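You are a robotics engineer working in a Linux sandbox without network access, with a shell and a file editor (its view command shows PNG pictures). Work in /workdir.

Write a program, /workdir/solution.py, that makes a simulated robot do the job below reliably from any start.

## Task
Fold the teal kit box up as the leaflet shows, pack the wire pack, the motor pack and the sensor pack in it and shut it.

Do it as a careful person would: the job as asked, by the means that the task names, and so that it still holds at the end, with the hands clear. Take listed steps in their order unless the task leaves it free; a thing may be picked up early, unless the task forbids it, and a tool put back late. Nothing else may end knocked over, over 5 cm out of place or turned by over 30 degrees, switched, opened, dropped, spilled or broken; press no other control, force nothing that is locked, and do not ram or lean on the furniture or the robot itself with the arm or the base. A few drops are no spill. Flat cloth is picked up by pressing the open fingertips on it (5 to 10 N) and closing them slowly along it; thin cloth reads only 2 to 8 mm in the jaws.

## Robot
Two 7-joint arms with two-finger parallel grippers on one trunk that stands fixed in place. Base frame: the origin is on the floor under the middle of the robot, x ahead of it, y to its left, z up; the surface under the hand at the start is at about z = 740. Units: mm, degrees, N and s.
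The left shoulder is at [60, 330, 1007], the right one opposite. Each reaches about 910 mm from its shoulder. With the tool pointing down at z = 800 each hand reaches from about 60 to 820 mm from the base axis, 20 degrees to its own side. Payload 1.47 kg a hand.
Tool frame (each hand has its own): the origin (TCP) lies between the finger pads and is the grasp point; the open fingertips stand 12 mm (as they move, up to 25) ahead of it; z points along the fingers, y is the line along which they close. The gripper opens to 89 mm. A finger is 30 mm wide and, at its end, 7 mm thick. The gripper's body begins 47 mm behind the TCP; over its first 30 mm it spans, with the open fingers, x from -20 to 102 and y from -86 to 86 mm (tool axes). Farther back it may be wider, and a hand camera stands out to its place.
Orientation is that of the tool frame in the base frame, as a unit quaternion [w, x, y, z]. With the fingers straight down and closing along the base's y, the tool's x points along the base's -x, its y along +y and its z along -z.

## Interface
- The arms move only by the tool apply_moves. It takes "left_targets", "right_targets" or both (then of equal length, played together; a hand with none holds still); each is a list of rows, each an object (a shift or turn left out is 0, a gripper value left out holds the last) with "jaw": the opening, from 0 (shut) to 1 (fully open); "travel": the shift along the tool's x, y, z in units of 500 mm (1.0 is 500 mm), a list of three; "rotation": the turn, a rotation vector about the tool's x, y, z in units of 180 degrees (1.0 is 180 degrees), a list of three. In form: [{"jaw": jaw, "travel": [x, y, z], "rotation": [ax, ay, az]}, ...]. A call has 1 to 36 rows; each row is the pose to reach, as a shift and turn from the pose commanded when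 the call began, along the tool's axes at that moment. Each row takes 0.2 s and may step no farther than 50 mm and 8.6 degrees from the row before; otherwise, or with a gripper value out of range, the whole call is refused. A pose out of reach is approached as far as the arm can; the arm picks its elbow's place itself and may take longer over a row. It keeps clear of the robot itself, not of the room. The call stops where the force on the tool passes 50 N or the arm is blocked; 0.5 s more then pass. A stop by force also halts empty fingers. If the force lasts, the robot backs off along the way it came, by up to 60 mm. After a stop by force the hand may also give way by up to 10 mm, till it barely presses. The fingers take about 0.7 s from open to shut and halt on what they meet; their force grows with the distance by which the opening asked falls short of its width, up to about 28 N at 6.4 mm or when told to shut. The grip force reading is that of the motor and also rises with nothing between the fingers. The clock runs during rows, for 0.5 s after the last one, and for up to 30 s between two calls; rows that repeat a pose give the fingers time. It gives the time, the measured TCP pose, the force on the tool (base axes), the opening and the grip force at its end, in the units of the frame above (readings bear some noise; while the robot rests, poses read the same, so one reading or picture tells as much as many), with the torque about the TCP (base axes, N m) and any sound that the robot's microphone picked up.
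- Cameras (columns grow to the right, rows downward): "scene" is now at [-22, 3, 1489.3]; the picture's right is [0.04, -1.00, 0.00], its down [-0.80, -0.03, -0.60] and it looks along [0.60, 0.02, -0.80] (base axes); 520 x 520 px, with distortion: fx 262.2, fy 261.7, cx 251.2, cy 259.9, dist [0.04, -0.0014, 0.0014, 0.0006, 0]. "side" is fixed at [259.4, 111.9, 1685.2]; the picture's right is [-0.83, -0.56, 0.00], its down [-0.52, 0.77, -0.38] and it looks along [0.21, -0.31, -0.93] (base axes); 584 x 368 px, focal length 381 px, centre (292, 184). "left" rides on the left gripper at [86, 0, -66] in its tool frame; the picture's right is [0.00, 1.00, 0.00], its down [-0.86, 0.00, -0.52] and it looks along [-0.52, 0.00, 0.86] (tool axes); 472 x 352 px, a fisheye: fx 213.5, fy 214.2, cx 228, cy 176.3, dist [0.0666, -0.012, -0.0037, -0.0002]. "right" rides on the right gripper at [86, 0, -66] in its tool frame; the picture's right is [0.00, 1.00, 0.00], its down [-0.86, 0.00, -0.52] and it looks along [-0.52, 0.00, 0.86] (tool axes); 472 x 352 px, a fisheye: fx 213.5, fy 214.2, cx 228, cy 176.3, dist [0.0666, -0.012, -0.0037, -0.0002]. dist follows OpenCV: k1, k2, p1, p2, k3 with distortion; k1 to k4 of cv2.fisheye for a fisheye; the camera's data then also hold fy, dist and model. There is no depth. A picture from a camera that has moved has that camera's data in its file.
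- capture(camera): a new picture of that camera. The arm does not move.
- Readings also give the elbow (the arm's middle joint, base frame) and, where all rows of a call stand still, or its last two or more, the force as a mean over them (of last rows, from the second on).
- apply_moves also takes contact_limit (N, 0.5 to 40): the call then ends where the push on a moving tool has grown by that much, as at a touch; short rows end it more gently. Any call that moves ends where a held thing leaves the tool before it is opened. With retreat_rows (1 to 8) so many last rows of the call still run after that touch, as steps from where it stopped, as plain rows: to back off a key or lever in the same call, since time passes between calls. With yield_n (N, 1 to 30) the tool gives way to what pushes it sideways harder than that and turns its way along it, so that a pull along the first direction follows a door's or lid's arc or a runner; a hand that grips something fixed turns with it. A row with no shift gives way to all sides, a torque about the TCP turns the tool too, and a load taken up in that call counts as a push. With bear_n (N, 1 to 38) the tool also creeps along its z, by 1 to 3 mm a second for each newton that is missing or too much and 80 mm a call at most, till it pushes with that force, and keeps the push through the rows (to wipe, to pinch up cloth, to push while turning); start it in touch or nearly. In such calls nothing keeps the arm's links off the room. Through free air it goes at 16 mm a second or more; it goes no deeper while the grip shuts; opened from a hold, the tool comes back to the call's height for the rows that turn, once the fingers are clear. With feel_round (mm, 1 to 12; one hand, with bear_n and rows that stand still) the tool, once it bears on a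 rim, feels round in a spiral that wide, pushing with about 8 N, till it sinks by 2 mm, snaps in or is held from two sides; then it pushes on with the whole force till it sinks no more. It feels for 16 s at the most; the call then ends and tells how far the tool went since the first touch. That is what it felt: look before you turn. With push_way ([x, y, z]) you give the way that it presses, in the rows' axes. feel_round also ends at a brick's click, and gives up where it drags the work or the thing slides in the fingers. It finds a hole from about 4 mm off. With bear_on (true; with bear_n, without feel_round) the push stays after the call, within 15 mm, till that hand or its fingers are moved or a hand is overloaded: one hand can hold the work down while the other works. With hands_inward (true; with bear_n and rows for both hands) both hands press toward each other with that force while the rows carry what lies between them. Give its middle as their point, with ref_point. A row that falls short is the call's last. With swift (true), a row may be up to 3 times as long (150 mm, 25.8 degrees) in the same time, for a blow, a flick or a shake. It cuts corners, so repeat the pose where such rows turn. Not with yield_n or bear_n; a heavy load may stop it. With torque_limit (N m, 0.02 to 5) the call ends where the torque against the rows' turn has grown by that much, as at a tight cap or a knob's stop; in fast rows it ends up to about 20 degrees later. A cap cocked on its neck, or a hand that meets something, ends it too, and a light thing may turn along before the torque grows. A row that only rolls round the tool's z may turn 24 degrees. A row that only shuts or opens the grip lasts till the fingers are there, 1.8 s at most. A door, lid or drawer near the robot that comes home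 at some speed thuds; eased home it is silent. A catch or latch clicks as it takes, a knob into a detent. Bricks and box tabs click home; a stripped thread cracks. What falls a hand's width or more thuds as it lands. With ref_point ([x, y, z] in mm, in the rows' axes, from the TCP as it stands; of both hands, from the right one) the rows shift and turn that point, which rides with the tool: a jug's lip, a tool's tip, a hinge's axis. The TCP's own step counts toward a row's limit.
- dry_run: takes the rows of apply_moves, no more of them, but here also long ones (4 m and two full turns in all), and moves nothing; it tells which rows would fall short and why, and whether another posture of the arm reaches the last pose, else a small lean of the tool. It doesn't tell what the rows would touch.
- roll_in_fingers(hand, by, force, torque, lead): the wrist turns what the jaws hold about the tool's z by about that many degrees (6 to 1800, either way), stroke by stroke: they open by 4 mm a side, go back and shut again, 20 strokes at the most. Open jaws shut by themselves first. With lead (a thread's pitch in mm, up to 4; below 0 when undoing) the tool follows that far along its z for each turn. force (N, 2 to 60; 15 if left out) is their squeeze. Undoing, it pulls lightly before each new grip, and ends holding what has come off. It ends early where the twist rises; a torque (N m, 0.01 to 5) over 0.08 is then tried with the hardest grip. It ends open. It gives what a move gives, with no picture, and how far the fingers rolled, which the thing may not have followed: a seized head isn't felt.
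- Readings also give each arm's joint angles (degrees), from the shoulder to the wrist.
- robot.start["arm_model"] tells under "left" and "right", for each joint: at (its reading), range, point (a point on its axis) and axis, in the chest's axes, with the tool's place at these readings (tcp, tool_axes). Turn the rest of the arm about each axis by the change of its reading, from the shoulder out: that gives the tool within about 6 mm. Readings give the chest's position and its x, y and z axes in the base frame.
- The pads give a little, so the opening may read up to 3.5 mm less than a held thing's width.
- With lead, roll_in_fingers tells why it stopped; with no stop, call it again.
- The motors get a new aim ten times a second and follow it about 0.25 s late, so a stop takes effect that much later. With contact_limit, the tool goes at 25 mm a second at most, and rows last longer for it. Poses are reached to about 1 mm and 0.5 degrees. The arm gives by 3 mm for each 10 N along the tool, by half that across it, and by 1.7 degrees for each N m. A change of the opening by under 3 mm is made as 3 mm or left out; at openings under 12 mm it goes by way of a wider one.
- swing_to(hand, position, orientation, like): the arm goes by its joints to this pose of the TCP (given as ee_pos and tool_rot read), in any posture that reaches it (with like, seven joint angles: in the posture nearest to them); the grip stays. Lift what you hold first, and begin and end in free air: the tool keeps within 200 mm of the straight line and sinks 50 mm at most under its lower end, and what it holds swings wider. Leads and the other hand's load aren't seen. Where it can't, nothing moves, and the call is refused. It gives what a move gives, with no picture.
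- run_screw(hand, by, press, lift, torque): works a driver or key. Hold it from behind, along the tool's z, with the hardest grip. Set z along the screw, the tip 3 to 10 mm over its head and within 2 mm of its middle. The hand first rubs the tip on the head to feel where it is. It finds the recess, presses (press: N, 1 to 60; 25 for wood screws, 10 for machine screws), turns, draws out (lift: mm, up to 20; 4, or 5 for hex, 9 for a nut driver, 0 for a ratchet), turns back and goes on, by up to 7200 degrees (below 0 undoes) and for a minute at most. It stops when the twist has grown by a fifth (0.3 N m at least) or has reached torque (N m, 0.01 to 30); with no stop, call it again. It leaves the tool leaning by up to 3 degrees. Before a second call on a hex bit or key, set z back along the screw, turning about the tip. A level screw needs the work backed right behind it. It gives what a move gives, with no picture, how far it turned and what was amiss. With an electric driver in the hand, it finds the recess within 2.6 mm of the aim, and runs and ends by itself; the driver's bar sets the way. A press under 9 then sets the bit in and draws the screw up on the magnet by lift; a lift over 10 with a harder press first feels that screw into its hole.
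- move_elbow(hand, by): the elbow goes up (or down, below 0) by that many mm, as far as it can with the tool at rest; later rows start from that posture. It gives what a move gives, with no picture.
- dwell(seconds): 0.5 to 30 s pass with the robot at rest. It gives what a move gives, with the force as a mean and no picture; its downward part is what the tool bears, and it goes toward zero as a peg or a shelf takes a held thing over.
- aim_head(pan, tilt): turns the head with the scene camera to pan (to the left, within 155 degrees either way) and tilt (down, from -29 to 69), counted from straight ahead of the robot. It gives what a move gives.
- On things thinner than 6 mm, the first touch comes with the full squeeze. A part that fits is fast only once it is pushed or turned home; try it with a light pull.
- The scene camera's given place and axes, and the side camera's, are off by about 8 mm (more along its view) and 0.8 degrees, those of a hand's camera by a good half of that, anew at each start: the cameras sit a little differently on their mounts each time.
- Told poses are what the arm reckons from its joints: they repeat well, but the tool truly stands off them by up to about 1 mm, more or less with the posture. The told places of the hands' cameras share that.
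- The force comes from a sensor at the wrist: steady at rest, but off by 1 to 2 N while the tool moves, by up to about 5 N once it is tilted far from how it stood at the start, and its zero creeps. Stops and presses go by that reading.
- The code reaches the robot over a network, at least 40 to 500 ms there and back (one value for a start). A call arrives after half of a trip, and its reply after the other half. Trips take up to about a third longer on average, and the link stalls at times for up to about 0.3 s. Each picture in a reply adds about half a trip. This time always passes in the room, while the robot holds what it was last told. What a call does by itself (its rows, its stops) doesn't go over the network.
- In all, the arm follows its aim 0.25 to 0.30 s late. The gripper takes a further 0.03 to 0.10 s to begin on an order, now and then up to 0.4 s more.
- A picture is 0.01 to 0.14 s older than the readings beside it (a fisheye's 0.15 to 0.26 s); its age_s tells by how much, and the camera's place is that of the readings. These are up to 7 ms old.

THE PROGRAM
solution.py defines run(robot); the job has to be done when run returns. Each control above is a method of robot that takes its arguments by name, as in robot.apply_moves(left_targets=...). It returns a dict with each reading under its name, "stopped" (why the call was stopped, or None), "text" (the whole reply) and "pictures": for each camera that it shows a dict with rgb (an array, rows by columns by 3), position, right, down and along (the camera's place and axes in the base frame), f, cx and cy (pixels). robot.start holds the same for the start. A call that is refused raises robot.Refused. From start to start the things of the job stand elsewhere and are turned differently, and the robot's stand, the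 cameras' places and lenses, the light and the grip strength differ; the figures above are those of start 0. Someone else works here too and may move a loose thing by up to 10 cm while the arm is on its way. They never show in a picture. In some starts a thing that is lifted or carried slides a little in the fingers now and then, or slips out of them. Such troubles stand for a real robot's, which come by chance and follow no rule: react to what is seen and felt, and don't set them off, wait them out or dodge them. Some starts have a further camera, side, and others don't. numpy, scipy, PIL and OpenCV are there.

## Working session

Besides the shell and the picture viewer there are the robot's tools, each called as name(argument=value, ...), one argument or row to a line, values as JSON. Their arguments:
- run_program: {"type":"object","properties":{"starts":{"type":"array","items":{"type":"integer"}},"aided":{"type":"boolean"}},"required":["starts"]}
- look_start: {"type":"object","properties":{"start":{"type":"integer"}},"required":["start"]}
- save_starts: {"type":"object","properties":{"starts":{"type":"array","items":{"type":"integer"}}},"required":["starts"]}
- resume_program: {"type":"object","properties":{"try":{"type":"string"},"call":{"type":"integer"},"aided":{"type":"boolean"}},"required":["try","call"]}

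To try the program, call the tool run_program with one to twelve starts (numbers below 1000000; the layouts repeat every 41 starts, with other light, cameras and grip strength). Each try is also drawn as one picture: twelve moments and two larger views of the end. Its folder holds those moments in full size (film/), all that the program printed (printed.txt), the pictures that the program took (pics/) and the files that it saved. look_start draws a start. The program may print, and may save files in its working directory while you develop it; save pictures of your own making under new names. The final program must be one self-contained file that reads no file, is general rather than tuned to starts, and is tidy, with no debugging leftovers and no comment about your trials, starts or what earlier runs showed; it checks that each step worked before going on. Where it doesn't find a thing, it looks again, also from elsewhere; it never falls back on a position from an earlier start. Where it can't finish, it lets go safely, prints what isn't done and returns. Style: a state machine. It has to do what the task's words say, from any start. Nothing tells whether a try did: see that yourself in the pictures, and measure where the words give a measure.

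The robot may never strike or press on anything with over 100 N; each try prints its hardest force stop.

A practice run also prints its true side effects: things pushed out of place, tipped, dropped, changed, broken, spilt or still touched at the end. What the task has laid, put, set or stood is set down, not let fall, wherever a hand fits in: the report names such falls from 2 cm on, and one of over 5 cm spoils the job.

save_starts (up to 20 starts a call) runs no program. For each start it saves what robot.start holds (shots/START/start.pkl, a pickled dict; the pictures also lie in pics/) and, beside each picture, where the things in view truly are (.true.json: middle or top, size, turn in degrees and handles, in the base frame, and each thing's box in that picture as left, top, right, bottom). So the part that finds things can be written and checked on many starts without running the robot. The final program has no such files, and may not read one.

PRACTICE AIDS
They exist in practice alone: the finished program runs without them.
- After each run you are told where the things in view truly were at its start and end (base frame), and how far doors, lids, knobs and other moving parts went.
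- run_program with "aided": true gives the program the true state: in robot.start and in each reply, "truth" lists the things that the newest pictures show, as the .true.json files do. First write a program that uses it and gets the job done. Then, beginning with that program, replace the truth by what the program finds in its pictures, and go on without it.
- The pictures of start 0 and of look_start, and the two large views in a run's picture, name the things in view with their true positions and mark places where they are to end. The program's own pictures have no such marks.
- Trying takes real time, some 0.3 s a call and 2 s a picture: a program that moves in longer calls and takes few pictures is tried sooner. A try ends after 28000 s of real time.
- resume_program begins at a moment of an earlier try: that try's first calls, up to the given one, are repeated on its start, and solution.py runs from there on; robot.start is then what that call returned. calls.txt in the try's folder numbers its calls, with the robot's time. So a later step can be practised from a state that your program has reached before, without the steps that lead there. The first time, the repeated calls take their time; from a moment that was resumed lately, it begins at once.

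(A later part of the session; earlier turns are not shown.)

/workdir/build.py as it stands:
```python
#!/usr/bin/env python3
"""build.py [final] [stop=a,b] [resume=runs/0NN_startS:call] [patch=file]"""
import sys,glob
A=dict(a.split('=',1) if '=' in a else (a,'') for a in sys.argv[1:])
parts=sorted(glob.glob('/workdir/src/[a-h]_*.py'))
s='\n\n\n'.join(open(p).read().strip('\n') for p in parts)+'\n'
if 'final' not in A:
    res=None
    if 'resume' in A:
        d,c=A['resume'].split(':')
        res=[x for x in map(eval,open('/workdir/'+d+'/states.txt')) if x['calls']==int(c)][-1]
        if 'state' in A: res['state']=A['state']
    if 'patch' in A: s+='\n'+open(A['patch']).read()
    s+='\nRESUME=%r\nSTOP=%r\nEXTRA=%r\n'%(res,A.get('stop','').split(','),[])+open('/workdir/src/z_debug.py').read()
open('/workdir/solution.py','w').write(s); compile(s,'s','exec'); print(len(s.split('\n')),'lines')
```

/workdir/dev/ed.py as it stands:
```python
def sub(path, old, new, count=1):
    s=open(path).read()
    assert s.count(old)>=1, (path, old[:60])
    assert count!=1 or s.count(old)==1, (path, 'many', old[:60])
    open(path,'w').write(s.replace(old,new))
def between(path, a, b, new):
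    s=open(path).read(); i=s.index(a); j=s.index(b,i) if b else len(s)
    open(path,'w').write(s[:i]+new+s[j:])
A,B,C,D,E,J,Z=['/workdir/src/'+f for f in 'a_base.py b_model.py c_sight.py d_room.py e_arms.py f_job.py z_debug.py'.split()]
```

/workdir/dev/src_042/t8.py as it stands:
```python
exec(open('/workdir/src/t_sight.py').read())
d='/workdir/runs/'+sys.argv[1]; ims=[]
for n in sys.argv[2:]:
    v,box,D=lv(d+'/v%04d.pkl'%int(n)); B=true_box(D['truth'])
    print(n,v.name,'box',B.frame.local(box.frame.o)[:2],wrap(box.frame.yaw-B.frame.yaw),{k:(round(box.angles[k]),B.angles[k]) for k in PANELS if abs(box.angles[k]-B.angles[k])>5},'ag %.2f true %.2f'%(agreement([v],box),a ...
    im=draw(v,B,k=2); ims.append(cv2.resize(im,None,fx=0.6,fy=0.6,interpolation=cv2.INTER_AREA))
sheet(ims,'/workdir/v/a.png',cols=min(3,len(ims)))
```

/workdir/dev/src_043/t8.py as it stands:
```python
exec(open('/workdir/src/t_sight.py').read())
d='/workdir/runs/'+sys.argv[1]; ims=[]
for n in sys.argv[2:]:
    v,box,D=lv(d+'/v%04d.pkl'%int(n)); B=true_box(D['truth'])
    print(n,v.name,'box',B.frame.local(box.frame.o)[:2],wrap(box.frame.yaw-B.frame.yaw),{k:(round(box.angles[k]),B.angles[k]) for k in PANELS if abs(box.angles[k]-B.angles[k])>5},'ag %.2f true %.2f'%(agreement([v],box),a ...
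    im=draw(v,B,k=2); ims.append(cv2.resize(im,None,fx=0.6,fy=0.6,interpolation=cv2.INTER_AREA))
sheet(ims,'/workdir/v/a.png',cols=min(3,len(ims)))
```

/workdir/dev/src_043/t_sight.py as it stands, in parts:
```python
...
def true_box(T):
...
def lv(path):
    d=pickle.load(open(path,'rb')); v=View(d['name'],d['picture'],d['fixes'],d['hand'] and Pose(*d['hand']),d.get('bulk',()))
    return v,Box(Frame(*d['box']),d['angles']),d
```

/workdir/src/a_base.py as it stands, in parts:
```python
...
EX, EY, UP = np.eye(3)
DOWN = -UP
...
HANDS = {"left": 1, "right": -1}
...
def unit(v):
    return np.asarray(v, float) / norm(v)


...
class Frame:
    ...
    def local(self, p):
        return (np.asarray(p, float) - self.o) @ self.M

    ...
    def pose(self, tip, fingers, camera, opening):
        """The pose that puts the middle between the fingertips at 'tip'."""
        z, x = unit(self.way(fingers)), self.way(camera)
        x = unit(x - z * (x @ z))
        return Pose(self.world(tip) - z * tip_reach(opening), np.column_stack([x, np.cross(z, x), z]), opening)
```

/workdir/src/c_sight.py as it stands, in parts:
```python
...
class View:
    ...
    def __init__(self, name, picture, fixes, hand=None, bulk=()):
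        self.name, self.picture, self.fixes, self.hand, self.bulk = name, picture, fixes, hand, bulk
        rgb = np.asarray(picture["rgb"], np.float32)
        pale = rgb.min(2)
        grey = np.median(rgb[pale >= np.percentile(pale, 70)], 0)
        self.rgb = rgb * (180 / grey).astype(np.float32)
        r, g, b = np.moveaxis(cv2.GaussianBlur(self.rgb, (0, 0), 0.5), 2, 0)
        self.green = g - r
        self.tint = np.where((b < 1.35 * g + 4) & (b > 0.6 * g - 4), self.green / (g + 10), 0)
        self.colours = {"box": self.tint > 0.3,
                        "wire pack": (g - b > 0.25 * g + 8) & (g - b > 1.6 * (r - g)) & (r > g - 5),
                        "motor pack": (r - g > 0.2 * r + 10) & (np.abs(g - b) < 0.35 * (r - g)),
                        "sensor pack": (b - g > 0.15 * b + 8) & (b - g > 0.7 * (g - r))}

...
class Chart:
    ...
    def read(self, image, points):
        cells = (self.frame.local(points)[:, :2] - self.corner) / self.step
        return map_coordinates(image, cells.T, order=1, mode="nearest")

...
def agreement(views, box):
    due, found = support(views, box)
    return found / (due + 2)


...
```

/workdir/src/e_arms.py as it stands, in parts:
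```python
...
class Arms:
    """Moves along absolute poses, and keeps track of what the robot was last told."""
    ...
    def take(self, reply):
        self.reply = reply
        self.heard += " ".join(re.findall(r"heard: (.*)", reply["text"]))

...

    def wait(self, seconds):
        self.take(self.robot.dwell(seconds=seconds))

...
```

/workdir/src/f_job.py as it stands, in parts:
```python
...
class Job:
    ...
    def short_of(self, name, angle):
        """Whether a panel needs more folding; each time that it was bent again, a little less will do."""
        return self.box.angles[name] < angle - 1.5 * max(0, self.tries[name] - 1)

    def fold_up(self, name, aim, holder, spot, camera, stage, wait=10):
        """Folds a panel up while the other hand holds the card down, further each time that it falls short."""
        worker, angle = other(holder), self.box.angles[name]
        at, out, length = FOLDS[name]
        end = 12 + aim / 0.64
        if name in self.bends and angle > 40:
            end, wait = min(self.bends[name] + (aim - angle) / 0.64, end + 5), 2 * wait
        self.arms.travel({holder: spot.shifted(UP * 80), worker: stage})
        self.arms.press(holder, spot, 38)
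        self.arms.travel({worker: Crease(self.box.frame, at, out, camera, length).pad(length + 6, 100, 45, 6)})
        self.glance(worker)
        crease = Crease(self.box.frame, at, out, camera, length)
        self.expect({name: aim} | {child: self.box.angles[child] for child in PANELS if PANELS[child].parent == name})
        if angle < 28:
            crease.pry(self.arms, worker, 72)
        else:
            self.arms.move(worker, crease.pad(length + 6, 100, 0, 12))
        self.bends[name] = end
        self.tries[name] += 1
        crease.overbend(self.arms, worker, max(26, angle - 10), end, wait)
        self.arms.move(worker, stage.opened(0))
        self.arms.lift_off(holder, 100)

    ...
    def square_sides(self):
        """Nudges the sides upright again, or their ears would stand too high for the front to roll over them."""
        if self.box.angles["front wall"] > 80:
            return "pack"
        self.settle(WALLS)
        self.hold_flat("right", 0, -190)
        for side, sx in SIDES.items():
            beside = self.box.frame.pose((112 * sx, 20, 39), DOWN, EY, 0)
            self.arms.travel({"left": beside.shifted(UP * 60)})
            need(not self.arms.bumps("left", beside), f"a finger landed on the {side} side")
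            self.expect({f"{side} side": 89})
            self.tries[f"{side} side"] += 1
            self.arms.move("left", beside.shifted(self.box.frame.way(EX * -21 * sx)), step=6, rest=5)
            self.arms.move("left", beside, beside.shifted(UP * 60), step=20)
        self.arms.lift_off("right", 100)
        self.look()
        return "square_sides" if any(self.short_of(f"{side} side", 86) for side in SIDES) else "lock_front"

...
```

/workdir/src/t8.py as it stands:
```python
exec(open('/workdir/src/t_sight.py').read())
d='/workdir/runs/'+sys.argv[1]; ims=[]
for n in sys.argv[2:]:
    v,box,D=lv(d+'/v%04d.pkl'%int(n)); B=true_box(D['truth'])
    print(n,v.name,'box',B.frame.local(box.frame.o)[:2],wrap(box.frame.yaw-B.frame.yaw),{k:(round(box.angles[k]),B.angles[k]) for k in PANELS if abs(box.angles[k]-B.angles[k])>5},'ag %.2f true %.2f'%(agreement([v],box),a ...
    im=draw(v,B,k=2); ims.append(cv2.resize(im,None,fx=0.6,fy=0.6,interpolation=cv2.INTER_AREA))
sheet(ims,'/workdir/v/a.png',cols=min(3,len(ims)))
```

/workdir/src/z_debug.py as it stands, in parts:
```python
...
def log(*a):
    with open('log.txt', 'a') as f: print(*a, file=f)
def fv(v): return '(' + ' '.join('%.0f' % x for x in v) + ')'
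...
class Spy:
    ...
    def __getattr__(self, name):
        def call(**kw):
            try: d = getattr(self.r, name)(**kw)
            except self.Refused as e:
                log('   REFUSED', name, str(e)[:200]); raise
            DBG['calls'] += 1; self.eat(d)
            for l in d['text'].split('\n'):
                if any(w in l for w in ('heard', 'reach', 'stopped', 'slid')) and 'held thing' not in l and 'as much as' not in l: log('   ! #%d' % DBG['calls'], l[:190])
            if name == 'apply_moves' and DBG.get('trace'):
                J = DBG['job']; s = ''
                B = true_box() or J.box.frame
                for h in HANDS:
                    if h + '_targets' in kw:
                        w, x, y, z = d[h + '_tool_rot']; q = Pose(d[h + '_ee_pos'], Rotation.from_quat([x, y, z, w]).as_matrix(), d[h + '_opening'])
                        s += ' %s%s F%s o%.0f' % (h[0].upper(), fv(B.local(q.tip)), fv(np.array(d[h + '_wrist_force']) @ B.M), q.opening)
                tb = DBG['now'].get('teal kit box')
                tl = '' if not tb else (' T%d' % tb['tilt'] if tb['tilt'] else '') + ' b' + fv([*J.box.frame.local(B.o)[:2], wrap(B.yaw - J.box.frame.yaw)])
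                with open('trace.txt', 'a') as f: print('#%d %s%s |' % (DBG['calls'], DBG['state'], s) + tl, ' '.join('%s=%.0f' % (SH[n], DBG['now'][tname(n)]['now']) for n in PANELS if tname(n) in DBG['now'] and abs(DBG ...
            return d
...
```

View /workdir/v/a.png

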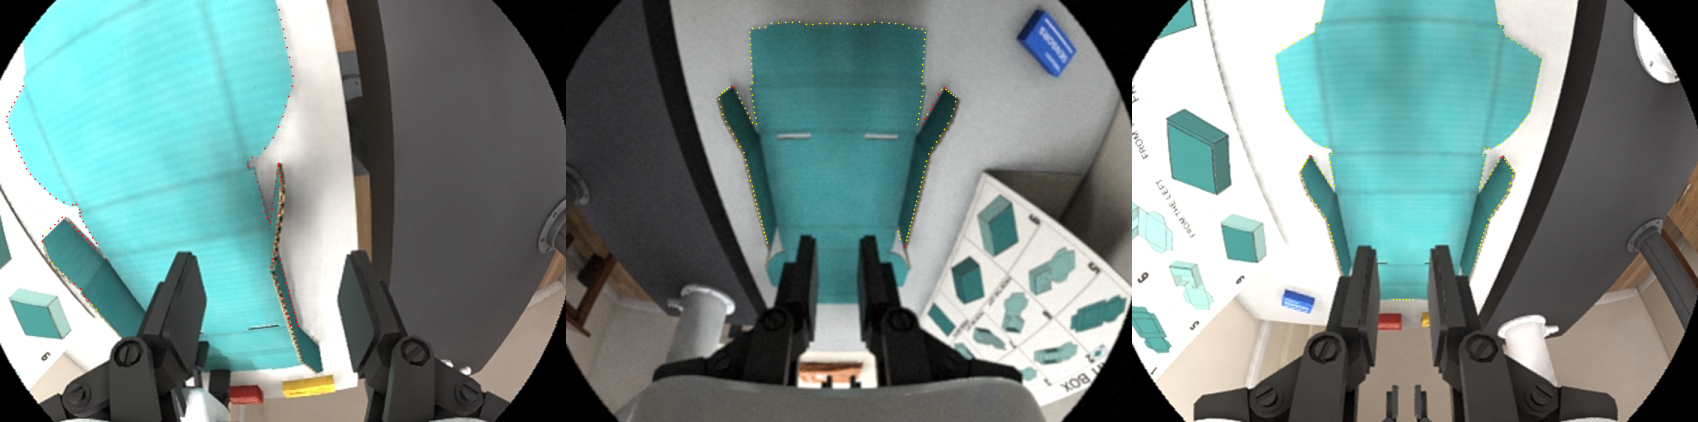

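```bash
cd /workdir && python3 - <<'E'
exec(open('dev/ed.py').read())
sub(C,'''        pale = rgb.min(2)
        grey = np.median(rgb[pale >= np.percentile(pale, 70)], 0)
''','''        neutral = rgb[rgb.min(2) > 0.7 * rgb.max(2)]
        grey = np.median(neutral[neutral.min(1) >= np.percentile(neutral.min(1), 65)], 0)
''')
sub(J,"pose((112 * sx, 20, 39), DOWN, EY, 0)","pose((122 * sx, 20, 39), DOWN, EY, 0)")
sub(J,"EX * -21 * sx)), step=6, rest=5)","EX * -23 * sx)), step=6, rest=5)")
sub(J,'self.short_of(f"{side} side", 86)','self.short_of(f"{side} side", 85)')
sub(Z,"s += ' %s%s F%s o%.0f' % (h[0].upper(), fv(B.local(q.tip)), fv(np.array(d[h + '_wrist_force']) @ B.M), q.opening)",
"s += ' %s%s F%s o%.0f' % (h[0].upper(), fv(B.local(q.tip)), fv(np.array(d[h + '_wrist_force']) @ B.M), q.opening)\n                        a = unit(q.p - q.R[:, 2] * 246 - J.arms.shoulders[h]); e = np.array(d[h + '_elbow']) - J.arms.shoulders[h]; sd = unit(np.cross(UP, a)); s += ' e%.0f' % np.degrees(np.arctan2(e @ sd, e @ np.cross(a, sd)))")
E
cat > src/t13.py <<'E'
exec(open('/workdir/src/t_sight.py').read())
R=[]
for f in sorted(glob.glob('/workdir/runs/044_start[56]/v*.pkl'))+sorted(glob.glob('/workdir/runs/044_start14/v*.pkl'))+sorted(glob.glob('/workdir/runs/043_start32/v*.pkl')):
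    v,box,D=lv(f)
    if 'teal kit box' not in D['now'] or D['state'] in('survey','calibrate'): continue
    rgb=np.asarray(v.picture['rgb'],float); g=rgb[100,200]/np.maximum(v.rgb[100,200],1e-3)*180
    pale=rgb.min(2); old=np.median(rgb[pale>=np.percentile(pale,70)],0)
    R.append((f.split('/')[-2][-7:],v.name,agreement([v],true_box(D['truth'])),*(g/old)))
for k in sorted({r[:2] for r in R}):
    X=np.array([r[2:] for r in R if r[:2]==k]); print(k,len(X),'ag min %.2f mean %.2f'%(X[:,0].min(),X[:,0].mean()),np.median(X[:,1:],0),X[:,1:].min(0),X[:,1:].max(0))
E
python3 src/t13.py; grep -n "'fold_wings'" runs/044_start12/states.txt | cut -c1-50
```

```text
('_start5', 'left') 17 ag min 0.82 mean 0.89 [1.04 1.03 1.03] [1.02 1.02 1.02] [1.17 1.07 1.05]
('_start5', 'right') 28 ag min 0.76 mean 0.92 [1. 1. 1.] [1.   0.91 0.88] [1.31 1.01 1.02]
('_start5', 'scene') 10 ag min 0.76 mean 0.79 [1.   1.01 1.01] [1. 1. 1.] [1.01 1.01 1.01]
('_start6', 'left') 30 ag min 0.41 mean 0.86 [1.03 1.03 1.03] [1.01 1.01 1.01] [1.16 1.16 1.17]
('_start6', 'right') 34 ag min 0.40 mean 0.84 [1.04 1.04 1.04] [1.   1.   1.01] [1.12 1.1  1.09]
('start14', 'left') 30 ag min 0.33 mean 0.65 [1.04 1.04 1.04] [1.01 1.01 1.01] [1.18 1.18 1.2 ]
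('start14', 'right') 31 ag min 0.00 mean 0.85 [1.04 1.04 1.05] [1. 1. 1.] [1.13 1.11 1.11]
('start32', 'left') 31 ag min 0.62 mean 0.80 [1.02 1.02 1.02] [1.01 1.01 1.01] [1.22 1.23 1.23]
('start32', 'right') 34 ag min 0.45 mean 0.87 [1.03 1.03 1.03] [1. 1. 1.] [1.14 1.09 1.08]
19:{'calls': 324, 'state': 'fold_wings', 'job': {'
20:{'calls': 365, 'state': 'fold_wings', 'job': {'
21:{'calls': 377, 'state': 'recover', 'job': {'fix
22:{'calls': 382, 'state': 'recover', 'job': {'fix
23:{'calls': 392, 'state': 'fold_wings', 'job': {'
24:{'calls': 424, 'state': 'fold_wings', 'job': {'
25:{'calls': 424, 'state': 'fold_flap', 'job': {'f
26:{'calls': 454, 'state': 'fold_flap', 'job': {'f
27:{'calls': 454, 'state': 'raise_lid', 'job': {'f
28:{'calls': 474, 'state': 'raise_lid', 'job': {'f
29:{'calls': 474, 'state': 'shut_lid', 'job': {'fi
30:{'calls': 512, 'state': 'check', 'job': {'fixes
```

```bash
cd /workdir && grep -E 'look|glance' runs/044_start14/log.txt | awk '{printf "%s%s %s | ", substr($1,1,1),$2, $0~/ag/?substr($0,index($0,"err"),index($0," ag")-index($0,"err")+7):""}' ; python3 - <<'E'
exec(open('/workdir/src/t_sight.py').read())
for f in sorted(glob.glob('/workdir/runs/044_start14/v*.pkl'))[9:]:
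    v,box,D=lv(f)
    a=agreement([v],true_box(D['truth']))
    if a<0.45: print(f[-8:-4],v.name,D['state'],round(a,2),end='; ')
print(D['fixes'])
E
python3 src/t8.py 044_start14 175 184 296
```

```text
l#47 err(-0.2 -1.4 -0.1) ag0.98 | g#55 err(0.0 -2.4 0.2) ag0.85 | l#78 err(-0.4 -1.8 -0.0) ag0.94 | l#92 err(-0.4 -1.5 -0.1) ag0.95 | l#106 err(-0.6 -1.8 -0.0) ag0.96 | g#109 err(-0.1 0.9 0.0) ag0.78 | l#118 err(-0.8 -2.2 -0.1) ag0.92 | g#125 err(-1.2 1.5 0.1) ag0.96 | l#151 err(-1.2 -2.4 0.0) ag0.89 | g#159 err(-2.0 0.9 0.3) ag0.92 | g#166 err(-0.7 0.9 0.2) ag0.91 | l#176 err(-0.4 -2.6 -0.1) ag0.91 | g#184 err(0.9 -3.3 -0.2) ag0.79 | g#191 err(2.6 0.4 -0.0) ag0.91 | l#201 err(-1.2 -2.4 -0.1) ag0.91 | g#208 err(-1.2 0.2 -0.4) ag0.94 | l#230 err(-1.0 -2.0 -0.1) ag0.83 | l#248 err(-1.4 -0.7 0.1) ag0.75 | g#255 err(-0.8 0.1 -0.8) ag0.70 | l#297 err(-1.0 0.2 0.1) ag0.77 | l#313 err(-1.2 0.0 0.0) ag0.76 | l#328 err(-1.0 0.3 0.0) ag0.75 | l#343 err(-1.0 0.1 0.0) ag0.77 | g#345 err(-0.9 -3.1 0.4) ag0.62 | l#353 err(-0.7 0.2 -0.0) ag0.76 | g#361 err(-1.3 -2.5 0.3) ag0.84 | l#385 err(-0.9 0.3 -0.1) ag0.77 | g#393 err(-1.0 0.9 0.0) ag0.97 | l#416 err(-0.6 0.5 -0.2) ag0.76 | g#425 err(-0.4 0.2 -0.1) ag0.85 | l#446 err(-0.5 -0.1 -0.2) ag0.75 | g#454 err(-0.4 -0.1 0.1) ag0.82 | l#466 err(-0.5 0.3 -0.3) ag0.77 | g#469 err(1.4 2.2 -0.1) ag0.73 | l#506 err(-1.0 0.1 -0.5) ag0.77 | 0229 left roll_front 0.38; 0247 left square_sides 0.33; 0316 right pack 0.0; 0331 right pack 0.0; {'scene': array([ 2.65, -0.56, -4.55, -0.08, -0.46,  0.28]), 'left': array([-1.64, -0.57,  2.02, -0.06,  0.12, -0.33]), 'right': array([ 3.5 ,  0.51, -7.02,  0.56, -0.01,  0.36])}
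175 left box [-0.68  0.92] 0.20852976336803408 {} ag 0.65 true 0.67
184 left box [-0.38 -2.57] -0.08515963680960681 {} ag 0.80 true 0.48
296 left box [-1.92 -0.64] -0.48173075374856467 {} ag 0.63 true 0.65
```

View /workdir/v/a.png

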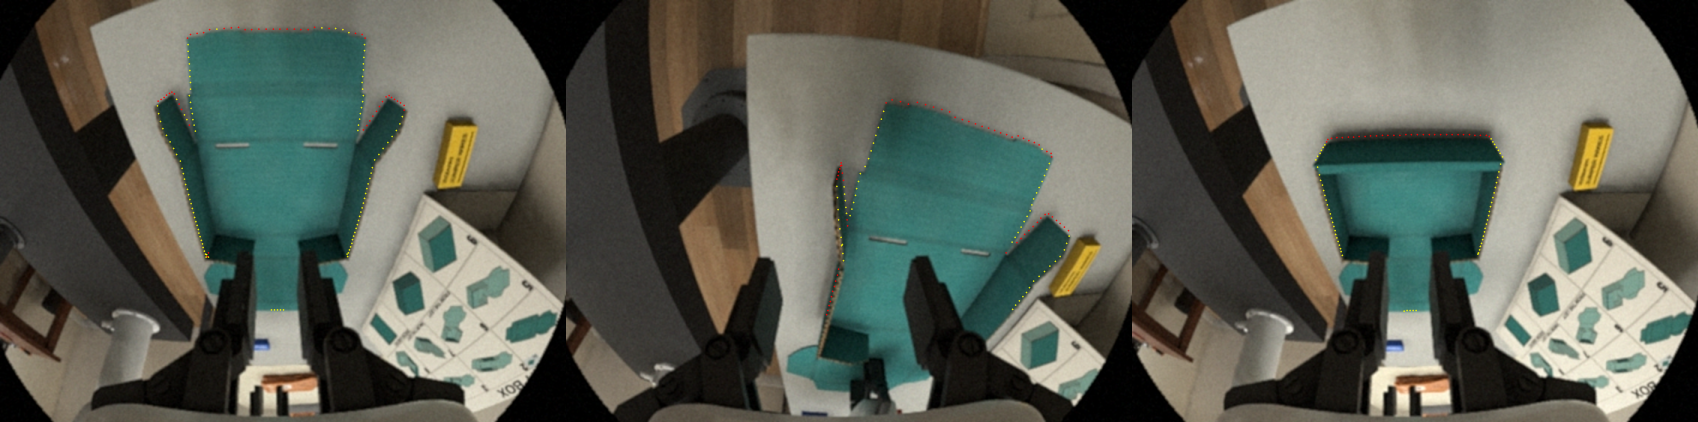

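```bash
cd /workdir && cat > dev/p_elb.py <<'E'
def swv(A,h):
    q=A.pose(h); a=unit(q.p-q.R[:,2]*246-A.shoulders[h]); e=np.array(A.reply[h+'_elbow'])-A.shoulders[h]; sd=unit(np.cross(UP,a))
    return '%s e%.0f %s j%s'%(h,np.degrees(np.arctan2(e@sd,e@np.cross(a,sd))),fv(A.reply[h+'_elbow']),fv(A.reply[h+'_joint angles']))
_press=Arms.press
def press(self,hand,spot,force,sink=5.0):
    for h in HANDS:
        log('  before',swv(self,h))
        self.take(self.robot.move_elbow(hand=h,by=100)); log('  after',swv(self,h),self.reply['text'].split('\n')[0][:100])
    _press(self,hand,spot,force,sink)
Arms.press=press
E
./build.py resume=runs/044_start12:365 patch=dev/p_elb.py stop=fold_flap
```

```text
1804 lines
```

resume_program(
  try="044_start12",
  call=365,
  aided=true,
)

```text
start 12: the program ran to its end; ended at 863 s after 33 calls; force stops 0; side effects: none; picture: runs/045_start12/film.png
truly, at the start (base frame, mm): teal kit box middle [394.0, -109.0, 741.0], turned 150.0 degrees; wire pack middle [464.0, 150.0, 749.0], turned 43.0 degrees; teal kit box inside top [393.0, -111.0, 743.0], turned 150.0 degrees; motor pack middle [353.0, 148.0, 751.0], turned 156.0 degrees; sensor pack middle [630.0, 76.0, 749.0], turned 94.0 degrees; door lever middle [822.0, 462.0, 1021.0], turned to -0.0 degrees (shut 0.0, open 40.0); teal kit box left side middle [492.0, -165.0, 741.0], turned to -0.0 degrees (shut 90.0, open 0.0); teal kit box left back ear middle [444.0, -249.0, 741.0], turned to 0.0 degrees (shut 90.0, open 0.0); teal kit box back wall middle [346.0, -194.0, 741.0], turned to -0.0 degrees (shut 90.0, open 0.0); ceiling light key middle [789.0, 50.0, 1100.0], slid to -0.0 (shut 0.0, open 2.0); box leaflet middle [692.0, -223.0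, 873.0], turned -90.0 degrees; teal kit box left lid wing middle [387.0, -327.0, 741.0], turned to 0.0 degrees (shut 90.0, open 0.0); teal kit box left front ear middle [540.0, -80.0, 741.0], turned to -0.0 degrees (shut 90.0, open 0.0); teal kit box lid middle [301.0, -274.0, 741.0], turned to -0.0 degrees (shut 90.0, open 0.0); teal kit box front wall middle [442.0, -25.0, 741.0], turned to -0.0 degrees (shut 90.0, open 0.0); teal kit box right side middle [297.0, -54.0, 741.0], turned to -0.0 degrees (shut 90.0, open 0.0)
truly, at the end (base frame, mm): teal kit box middle [411.0, -3.0, 742.0], turned -179.0 degrees; wire pack middle [365.0, -7.0, 752.0], turned 91.0 degrees; teal kit box inside top [411.0, -5.0, 743.0], turned -179.0 degrees; motor pack middle [411.0, -3.0, 754.0], turned -90.0 degrees; sensor pack middle [463.0, -3.0, 752.0], turned 91.0 degrees; teal kit box wall top middle [410.0, 65.0, 793.0], turned to 84.5 degrees (shut 90.0, open 0.0); teal kit box front wall middle [410.0, 69.0, 767.0], turned to 89.5 degrees (shut 90.0, open 0.0); teal kit box inner wall middle [410.0, 61.0, 768.0], turned to 94.6 degrees (shut 90.0, open 0.0); teal kit box right front ear middle [353.0, 64.0, 767.0], turned to 89.6 degrees (shut 90.0, open 0.0); teal kit box left front ear middle [468.0, 66.0, 767.0], turned to 89.6 degrees (shut 90.0, open 0.0); teal kit box left lid wing middle [496.0, -194.0, 761.0], turned to 90.7 degrees (shut 90.0, open 0.0); teal kit box right lid wing middle [332.0, -197.0, 761.0], turned to 90.9 degrees (shut 90.0, open 0.0); teal kit box lid middle [414.0, -192.0, 741.0], turned to 0.0 degrees (shut 90.0, open 0.0); teal kit box left back ear middle [471.0, -75.0, 767.0], turned to 82.0 degrees (shut 90.0, open 0.0); teal kit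 box right back ear middle [354.0, -77.0, 767.0], turned to 81.0 degrees (shut 90.0, open 0.0); teal kit box back wall middle [413.0, -100.0, 742.0], turned to -0.0 degrees (shut 90.0, open 0.0)
truly, parts that move: door lever turns from 0 (shut) to 40 (open) degrees: -0 at the start, -0 to -0 on the way, -0 at the end; teal kit box left side turns from 90 (shut) to 0 (open) degrees: -0 at the start, -0 to 148.2 on the way, 89.2 at the end; teal kit box left back ear turns from 90 (shut) to 0 (open) degrees: 0 at the start, -34 to 146 on the way, 82 at the end; teal kit box back wall turns from 90 (shut) to 0 (open) degrees: -0 at the start, -4.6 to 0.3 on the way, -0 at the end; ceiling light key slides from 0 (shut) to 2 (open) mm: -0 at the start, -0 to -0 on the way, -0 at the end; teal kit box left lid wing turns from 90 (shut) to 0 (open) degrees: 0 at the start, 0 to 151.8 on the way, 90.7 at the end; teal kit box left front ear turns from 90 (shut) to 0 (open) degrees: -0 at the start, -34 to 151.8 on the way, 89.6 at the end; teal kit box lid turns from 90 (shut) to 0 (open) degrees: -0 at the start, -0.1 to 3.6 on the way, 0 at the end
```

```bash
cd /workdir && cut -c1-200 runs/045_start12/log.txt; ./T 045_start12 366 400 'FWG' | cut -c1-100 | awk 'NR%3==0'
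```

```text
fold_wings #365 795s
  before left e-16 (119 122 1211) j(80 37 -24 88 17 58 142)
   ! #367 left hand out of reach, approached as far as the arm can: row 1
  after left e-7 (141 135 1217) j(70 35 -11 89 8 57 147) time: 800.1
  before right e38 (126 -167 1247) j(-95 -36 81 132 42 62 51)
   ! #368 right hand out of reach, approached as far as the arm can: row 1
  after right e7 (97 -299 1301) j(-68 -8 61 134 9 50 75) time: 801.8
  glance #375 err(-0.5 0.3 0.2) ag0.95
  look #398 (412 -4 1) err(0.6 -0.2 -0.1) ag0.94 FWG=92/90.7
END 862s cpu 2s FW=89.5 WT=84.5 IW=94.6 FLAP=0.3 NS=89.5 NWG=90.9 NBE=81 NFE=89.6 FS=89.2 FWG=90.7 FBE=82 FFE=89.6
#370 L(-57 -204 7) F(1 0 1) o0 e-8  
#373 L(-58 -204 2) F(0 2 34) o0 e-8  
#377 R(108 -204 3) F(0 1 2) o45 e-28  
#380 R(101 -205 4) F(12 1 0) o47 e-27  FWG=2
#383 R(93 -205 27) F(10 0 3) o47 e-25  FWG=36
#386 R(75 -205 42) F(8 -1 9) o47 e-23  FWG=67
#389 R(134 -204 5) F(0 0 0) o0 e-32  FWG=24
#393 R(102 -205 88) F(0 0 0) o0 e-27  FWG=91
#396 L(-2 86 180) F(1 0 0) o20 e5 R(1 -165 180) F(0 0 0) o20 e28  FWG=91
```

```bash
cd /workdir && python3 - <<'E'
exec(open('dev/ed.py').read())
sub(E,'''    def wait(self, seconds):''','''    def raise_elbow(self, hand):
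        self.take(self.robot.move_elbow(hand=hand, by=100))

    def wait(self, seconds):''')
sub(J,'''        self.arms.press(holder, spot, 38)
''','''        self.arms.raise_elbow(worker)
        self.arms.press(holder, spot, 38)
''')
sub(Z,"and 'as much as' not in l:","and 'as much as' not in l and name != 'move_elbow':")
E
./build.py
```

```text
1797 lines
```

run_program(
  starts=[27,3,5,9,21,18,20,23,24,25,26,28],
  aided=true,
)

```text
start 27: the program ran to its end; ended at 1147 s after 507 calls; force stops 0; side effects: none; picture: runs/046_start27/film.png
truly, at the start (base frame, mm): teal kit box middle [493.0, -189.0, 741.0], turned 11.0 degrees; wire pack middle [570.0, 184.0, 749.0], turned 166.0 degrees; teal kit box inside top [493.0, -187.0, 743.0], turned 11.0 degrees; motor pack middle [427.0, 217.0, 751.0], turned -24.0 degrees; sensor pack middle [737.0, 186.0, 749.0], turned -125.0 degrees; teal kit box back wall middle [475.0, -93.0, 741.0], turned to -0.0 degrees (shut 90.0, open 0.0); teal kit box left back ear middle [365.0, -115.0, 741.0], turned to 0.0 degrees (shut 90.0, open 0.0); teal kit box left side middle [383.0, -210.0, 741.0], turned to -0.0 degrees (shut 90.0, open 0.0); teal kit box lid middle [457.0, -3.0, 741.0], turned to 0.0 degrees (shut 90.0, open 0.0); teal kit box left lid wing middle [357.0, -19.0, 741.0], turned to 0.0 degrees (shut 90.0, open 0.0); teal kit box lid flap middle [441.0, 83.0, 741.0], turned to 0.0 degrees (shut 90.0, open 0.0); teal kit box right back ear middle [585.0, -73.0, 741.0], turned to 0.0 degrees (shut 90.0, open 0.0); teal kit box front wall middle [511.0, -284.0, 741.0], turned to -0.0 degrees (shut 90.0, open 0.0); teal kit box right side middle [603.0, -168.0, 741.0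], turned to -0.0 degrees (shut 90.0, open 0.0); teal kit box left front ear middle [401.0, -305.0, 741.0], turned to -0.0 degrees (shut 90.0, open 0.0); teal kit box wall top middle [516.0, -313.0, 741.0], turned to -0.0 degrees (shut 90.0, open 0.0)
truly, at the end (base frame, mm): teal kit box middle [492.0, -5.0, 741.0], turned -179.0 degrees; wire pack middle [447.0, -4.0, 752.0], turned 91.0 degrees; motor pack middle [493.0, -5.0, 754.0], turned -90.0 degrees; sensor pack middle [544.0, -4.0, 752.0], turned -89.0 degrees; teal kit box wall top middle [492.0, 63.0, 792.0], turned to 94.9 degrees (shut 90.0, open 0.0); teal kit box front wall middle [491.0, 67.0, 767.0], turned to 89.5 degrees (shut 90.0, open 0.0); teal kit box inner wall middle [492.0, 59.0, 767.0], turned to 84.3 degrees (shut 90.0, open 0.0); teal kit box lid flap middle [492.0, 55.0, 766.0], turned to 84.9 degrees (shut 90.0, open 0.0); teal kit box lid middle [493.0, -12.0, 790.0], turned to 94.8 degrees (shut 90.0, open 0.0); teal kit box left front ear middle [549.0, 64.0, 767.0], turned to 89.6 degrees (shut 90.0, open 0.0); teal kit box right front ear middle [434.0, 62.0, 767.0], turned to 89.6 degrees (shut 90.0, open 0.0); teal kit box left lid wing middle [575.0, -9.0, 770.0], turned to 89.9 degrees (shut 90.0, open 0.0); teal kit box left side middle [579.0, -4.0, 767.0], turned to 89.8 degrees (shut 90.0, open 0.0); teal kit box right side middle [406.0, -6.0, 767.0], turned to 89.8 degrees (shut 90.0, open 0.0); teal kit box back wall middle [493.0, -78.0, 767.0], turned to 87.7 degrees (shut 90.0, open 0.0); teal kit box left back ear middle [551.0, -73.0, 767.0], turned to 89.5 degrees (shut 90.0, open 0.0)
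truly, parts that move: teal kit box back wall turns from 90 (shut) to 0 (open) degrees: -0 at the start, -0.3 to 90.5 on the way, 87.7 at the end; teal kit box left back ear turns from 90 (shut) to 0 (open) degrees: 0 at the start, -37.3 to 144.6 on the way, 89.5 at the end; teal kit box left side turns from 90 (shut) to 0 (open) degrees: -0 at the start, -0 to 149 on the way, 89.8 at the end; teal kit box lid turns from 90 (shut) to 0 (open) degrees: 0 at the start, -0.2 to 94.8 on the way, 94.8 at the end; teal kit box left lid wing turns from 90 (shut) to 0 (open) degrees: 0 at the start, 0 to 152.5 on the way, 89.9 at the end; teal kit box lid flap turns from 90 (shut) to 0 (open) degrees: 0 at the start, 0 to 109.9 on the way, 84.9 at the end; teal kit box right back ear turns from 90 (shut) to 0 (open) degrees: 0 at the start, -51.5 to 145.4 on the way, 89.5 at the end; teal kit box front wall turns from 90 (shut) to 0 (open) degrees: -0 at the start, -0.2 to 90.7 on the way, 89.5 at the end
Setback in fold_wings: stopped in row 2 (left hand): the arm was blocked (hand on something outside); the commanded pose is now the measured one
The box is folded, packed and shut.

start 3: the program ran to its end; ended at 1149 s after 556 calls; force stops 0; side effects: none; picture: runs/046_start3/film.png
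truly, at the start (base frame, mm): teal kit box middle [396.0, -147.0, 741.0], turned 175.0 degrees; wire pack middle [585.0, 49.0, 749.0], turned 62.0 degrees; teal kit box inside top [396.0, -149.0, 743.0], turned 175.0 degrees; motor pack middle [433.0, 109.0, 751.0], turned -7.0 degrees; sensor pack middle [288.0, 76.0, 749.0], turned -8.0 degrees; ceiling light key middle [739.0, 0.0, 1100.0], slid to -0.0 (shut 0.0, open 2.0); door lever middle [772.0, 412.0, 1021.0], turned to -0.0 degrees (shut 0.0, open 40.0); teal kit box inner wall middle [410.0, 7.0, 741.0], turned to -0.0 degrees (shut 90.0, open 0.0); teal kit box right side middle [285.0, -137.0, 741.0], turned to -0.0 degrees (shut 90.0, open 0.0); teal kit box front wall middle [405.0, -50.0, 741.0], turned to -0.0 degrees (shut 90.0, open 0.0); teal kit box wall top middle [408.0, -22.0, 741.0], turned to -0.0 degrees (shut 90.0, open 0.0); teal kit box back wall middle [388.0, -244.0, 741.0], turned to -0.0 degrees (shut 90.0, open 0.0); teal kit box right front ear middle [294.0, -40.0, 741.0], turned to -0.0 degrees (shut 90.0, open 0.0); teal kit box left front ear middle [517.0, -60.0, 741.0], turned to -0.0 degrees (shut 90.0, open 0.0); teal kit box right back ear middle [276.0, -234.0, 741.0], turned to 0.0 degrees (shut 90.0, open 0.0); teal kit box left side middle [508.0, -158.0, 741.0], turned to -0.0 degrees (shut 90.0, open 0.0)
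truly, at the end (base frame, mm): teal kit box middle [399.0, -65.0, 741.0], turned -179.0 degrees; wire pack middle [353.0, -69.0, 752.0], turned 91.0 degrees; teal kit box inside top [399.0, -67.0, 743.0], turned -179.0 degrees; motor pack middle [396.0, -67.0, 754.0], turned 91.0 degrees; sensor pack middle [448.0, -66.0, 752.0], turned 90.0 degrees; teal kit box wall top middle [399.0, 3.0, 793.0], turned to 88.9 degrees (shut 90.0, open 0.0); teal kit box front wall middle [399.0, 6.0, 767.0], turned to 89.4 degrees (shut 90.0, open 0.0); teal kit box inner wall middle [399.0, -1.0, 768.0], turned to 90.4 degrees (shut 90.0, open 0.0); teal kit box lid flap middle [399.0, -5.0, 767.0], turned to 85.4 degrees (shut 90.0, open 0.0); teal kit box lid middle [400.0, -72.0, 790.0], turned to 94.3 degrees (shut 90.0, open 0.0); teal kit box right front ear middle [341.0, 2.0, 767.0], turned to 89.6 degrees (shut 90.0, open 0.0); teal kit box left front ear middle [456.0, 4.0, 767.0], turned to 89.6 degrees (shut 90.0, open 0.0); teal kit box right lid wing middle [317.0, -71.0, 771.0], turned to 89.8 degrees (shut 90.0, open 0.0); teal kit box left lid wing middle [482.0, -69.0, 771.0], turned to 89.7 degrees (shut 90.0, open 0.0); teal kit box right side middle [313.0, -66.0, 767.0], turned to 89.6 degrees (shut 90.0, open 0.0); teal kit box left side middle [486.0, -64.0, 767.0], turned to 89.6 degrees (shut 90.0, open 0.0)
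truly, parts that move: ceiling light key slides from 0 (shut) to 2 (open) mm: -0 at the start, -0 to -0 on the way, -0 at the end; door lever turns from 0 (shut) to 40 (open) degrees: -0 at the start, -0 to -0 on the way, -0 at the end; teal kit box inner wall turns from 90 (shut) to 0 (open) degrees: -0 at the start, -0 to 110.9 on the way, 90.4 at the end; teal kit box right side turns from 90 (shut) to 0 (open) degrees: -0 at the start, -0 to 144.7 on the way, 89.6 at the end; teal kit box front wall turns from 90 (shut) to 0 (open) degrees: -0 at the start, -0.1 to 90.7 on the way, 89.4 at the end; teal kit box wall top turns from 90 (shut) to 0 (open) degrees: -0 at the start, -0 to 141.5 on the way, 88.9 at the end; teal kit box back wall turns from 90 (shut) to 0 (open) degrees: -0 at the start, -3.6 to 90.5 on the way, 87.6 at the end; teal kit box right front ear turns from 90 (shut) to 0 (open) degrees: -0 at the start, -23.7 to 144.9 on the way, 89.6 at the end
Setback in pack: the wire pack isn't where it was
Setback in shut_lid: the hand found no hold
The box is folded, packed and shut.

start 5: the program ran to its end; ended at 488 s after 289 calls; force stops 0; side effects: none; picture: runs/046_start5/film.png
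truly, at the start (base frame, mm): teal kit box middle [353.0, -122.0, 741.0], turned 174.0 degrees; wire pack middle [293.0, 202.0, 749.0], turned 108.0 degrees; teal kit box inside top [353.0, -124.0, 743.0], turned 174.0 degrees; motor pack middle [378.0, 193.0, 751.0], turned -3.0 degrees; sensor pack middle [572.0, 168.0, 749.0], turned 153.0 degrees; ceiling light key middle [739.0, 100.0, 1100.0], slid to -0.0 (shut 0.0, open 2.0); box leaflet middle [638.0, -206.0, 873.0], turned -89.0 degrees; teal kit box left side middle [464.0, -133.0, 741.0], turned to -0.0 degrees (shut 90.0, open 0.0); teal kit box left back ear middle [455.0, -229.0, 741.0], turned to 0.0 degrees (shut 90.0, open 0.0); teal kit box back wall middle [343.0, -219.0, 741.0], turned to -0.0 degrees (shut 90.0, open 0.0); teal kit box left front ear middle [474.0, -36.0, 741.0], turned to -0.0 degrees (shut 90.0, open 0.0); teal kit box left lid wing middle [434.0, -323.0, 741.0], turned to 0.0 degrees (shut 90.0, open 0.0); teal kit box front wall middle [363.0, -25.0, 741.0], turned to -0.0 degrees (shut 90.0, open 0.0); teal kit box lid middle [334.0, -310.0, 741.0], turned to -0.0 degrees (shut 90.0, open 0.0); teal kit box wall top middle [366.0, 4.0, 741.0], turned to -0.0 degrees (shut 90.0, open 0.0); teal kit box right side middle [241.0, -110.0, 741.0], turned to -0.0 degrees (shut 90.0, open 0.0)
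truly, at the end (base frame, mm): teal kit box middle [354.0, -122.0, 741.0], turned 174.0 degrees; wire pack middle [293.0, 202.0, 749.0], turned 108.0 degrees; teal kit box inside top [354.0, -124.0, 743.0], turned 174.0 degrees; motor pack middle [379.0, 197.0, 751.0], turned -2.0 degrees; sensor pack middle [572.0, 168.0, 749.0], turned 153.0 degrees; teal kit box right front ear middle [269.0, -17.0, 767.0], turned to -15.1 degrees (shut 90.0, open 0.0); teal kit box front wall middle [364.0, -25.0, 742.0], turned to 0.0 degrees (shut 90.0, open 0.0); teal kit box wall top middle [367.0, 3.0, 742.0], turned to -0.0 degrees (shut 90.0, open 0.0); teal kit box lid middle [336.0, -310.0, 742.0], turned to -0.0 degrees (shut 90.0, open 0.0); teal kit box left lid wing middle [436.0, -324.0, 742.0], turned to -0.0 degrees (shut 90.0, open 0.0); teal kit box inner wall middle [370.0, 32.0, 742.0], turned to -0.0 degrees (shut 90.0, open 0.0); teal kit box right side middle [267.0, -113.0, 767.0], turned to 87.8 degrees (shut 90.0, open 0.0); teal kit box back wall middle [345.0, -219.0, 742.0], turned to 0.0 degrees (shut 90.0, open 0.0); teal kit box left back ear middle [456.0, -230.0, 742.0], turned to 0.1 degrees (shut 90.0, open 0.0); teal kit box left front ear middle [476.0, -36.0, 742.0], turned to 0.0 degrees (shut 90.0, open 0.0); teal kit box right back ear middle [251.0, -208.0, 767.0], turned to -14.9 degrees (shut 90.0, open 0.0)
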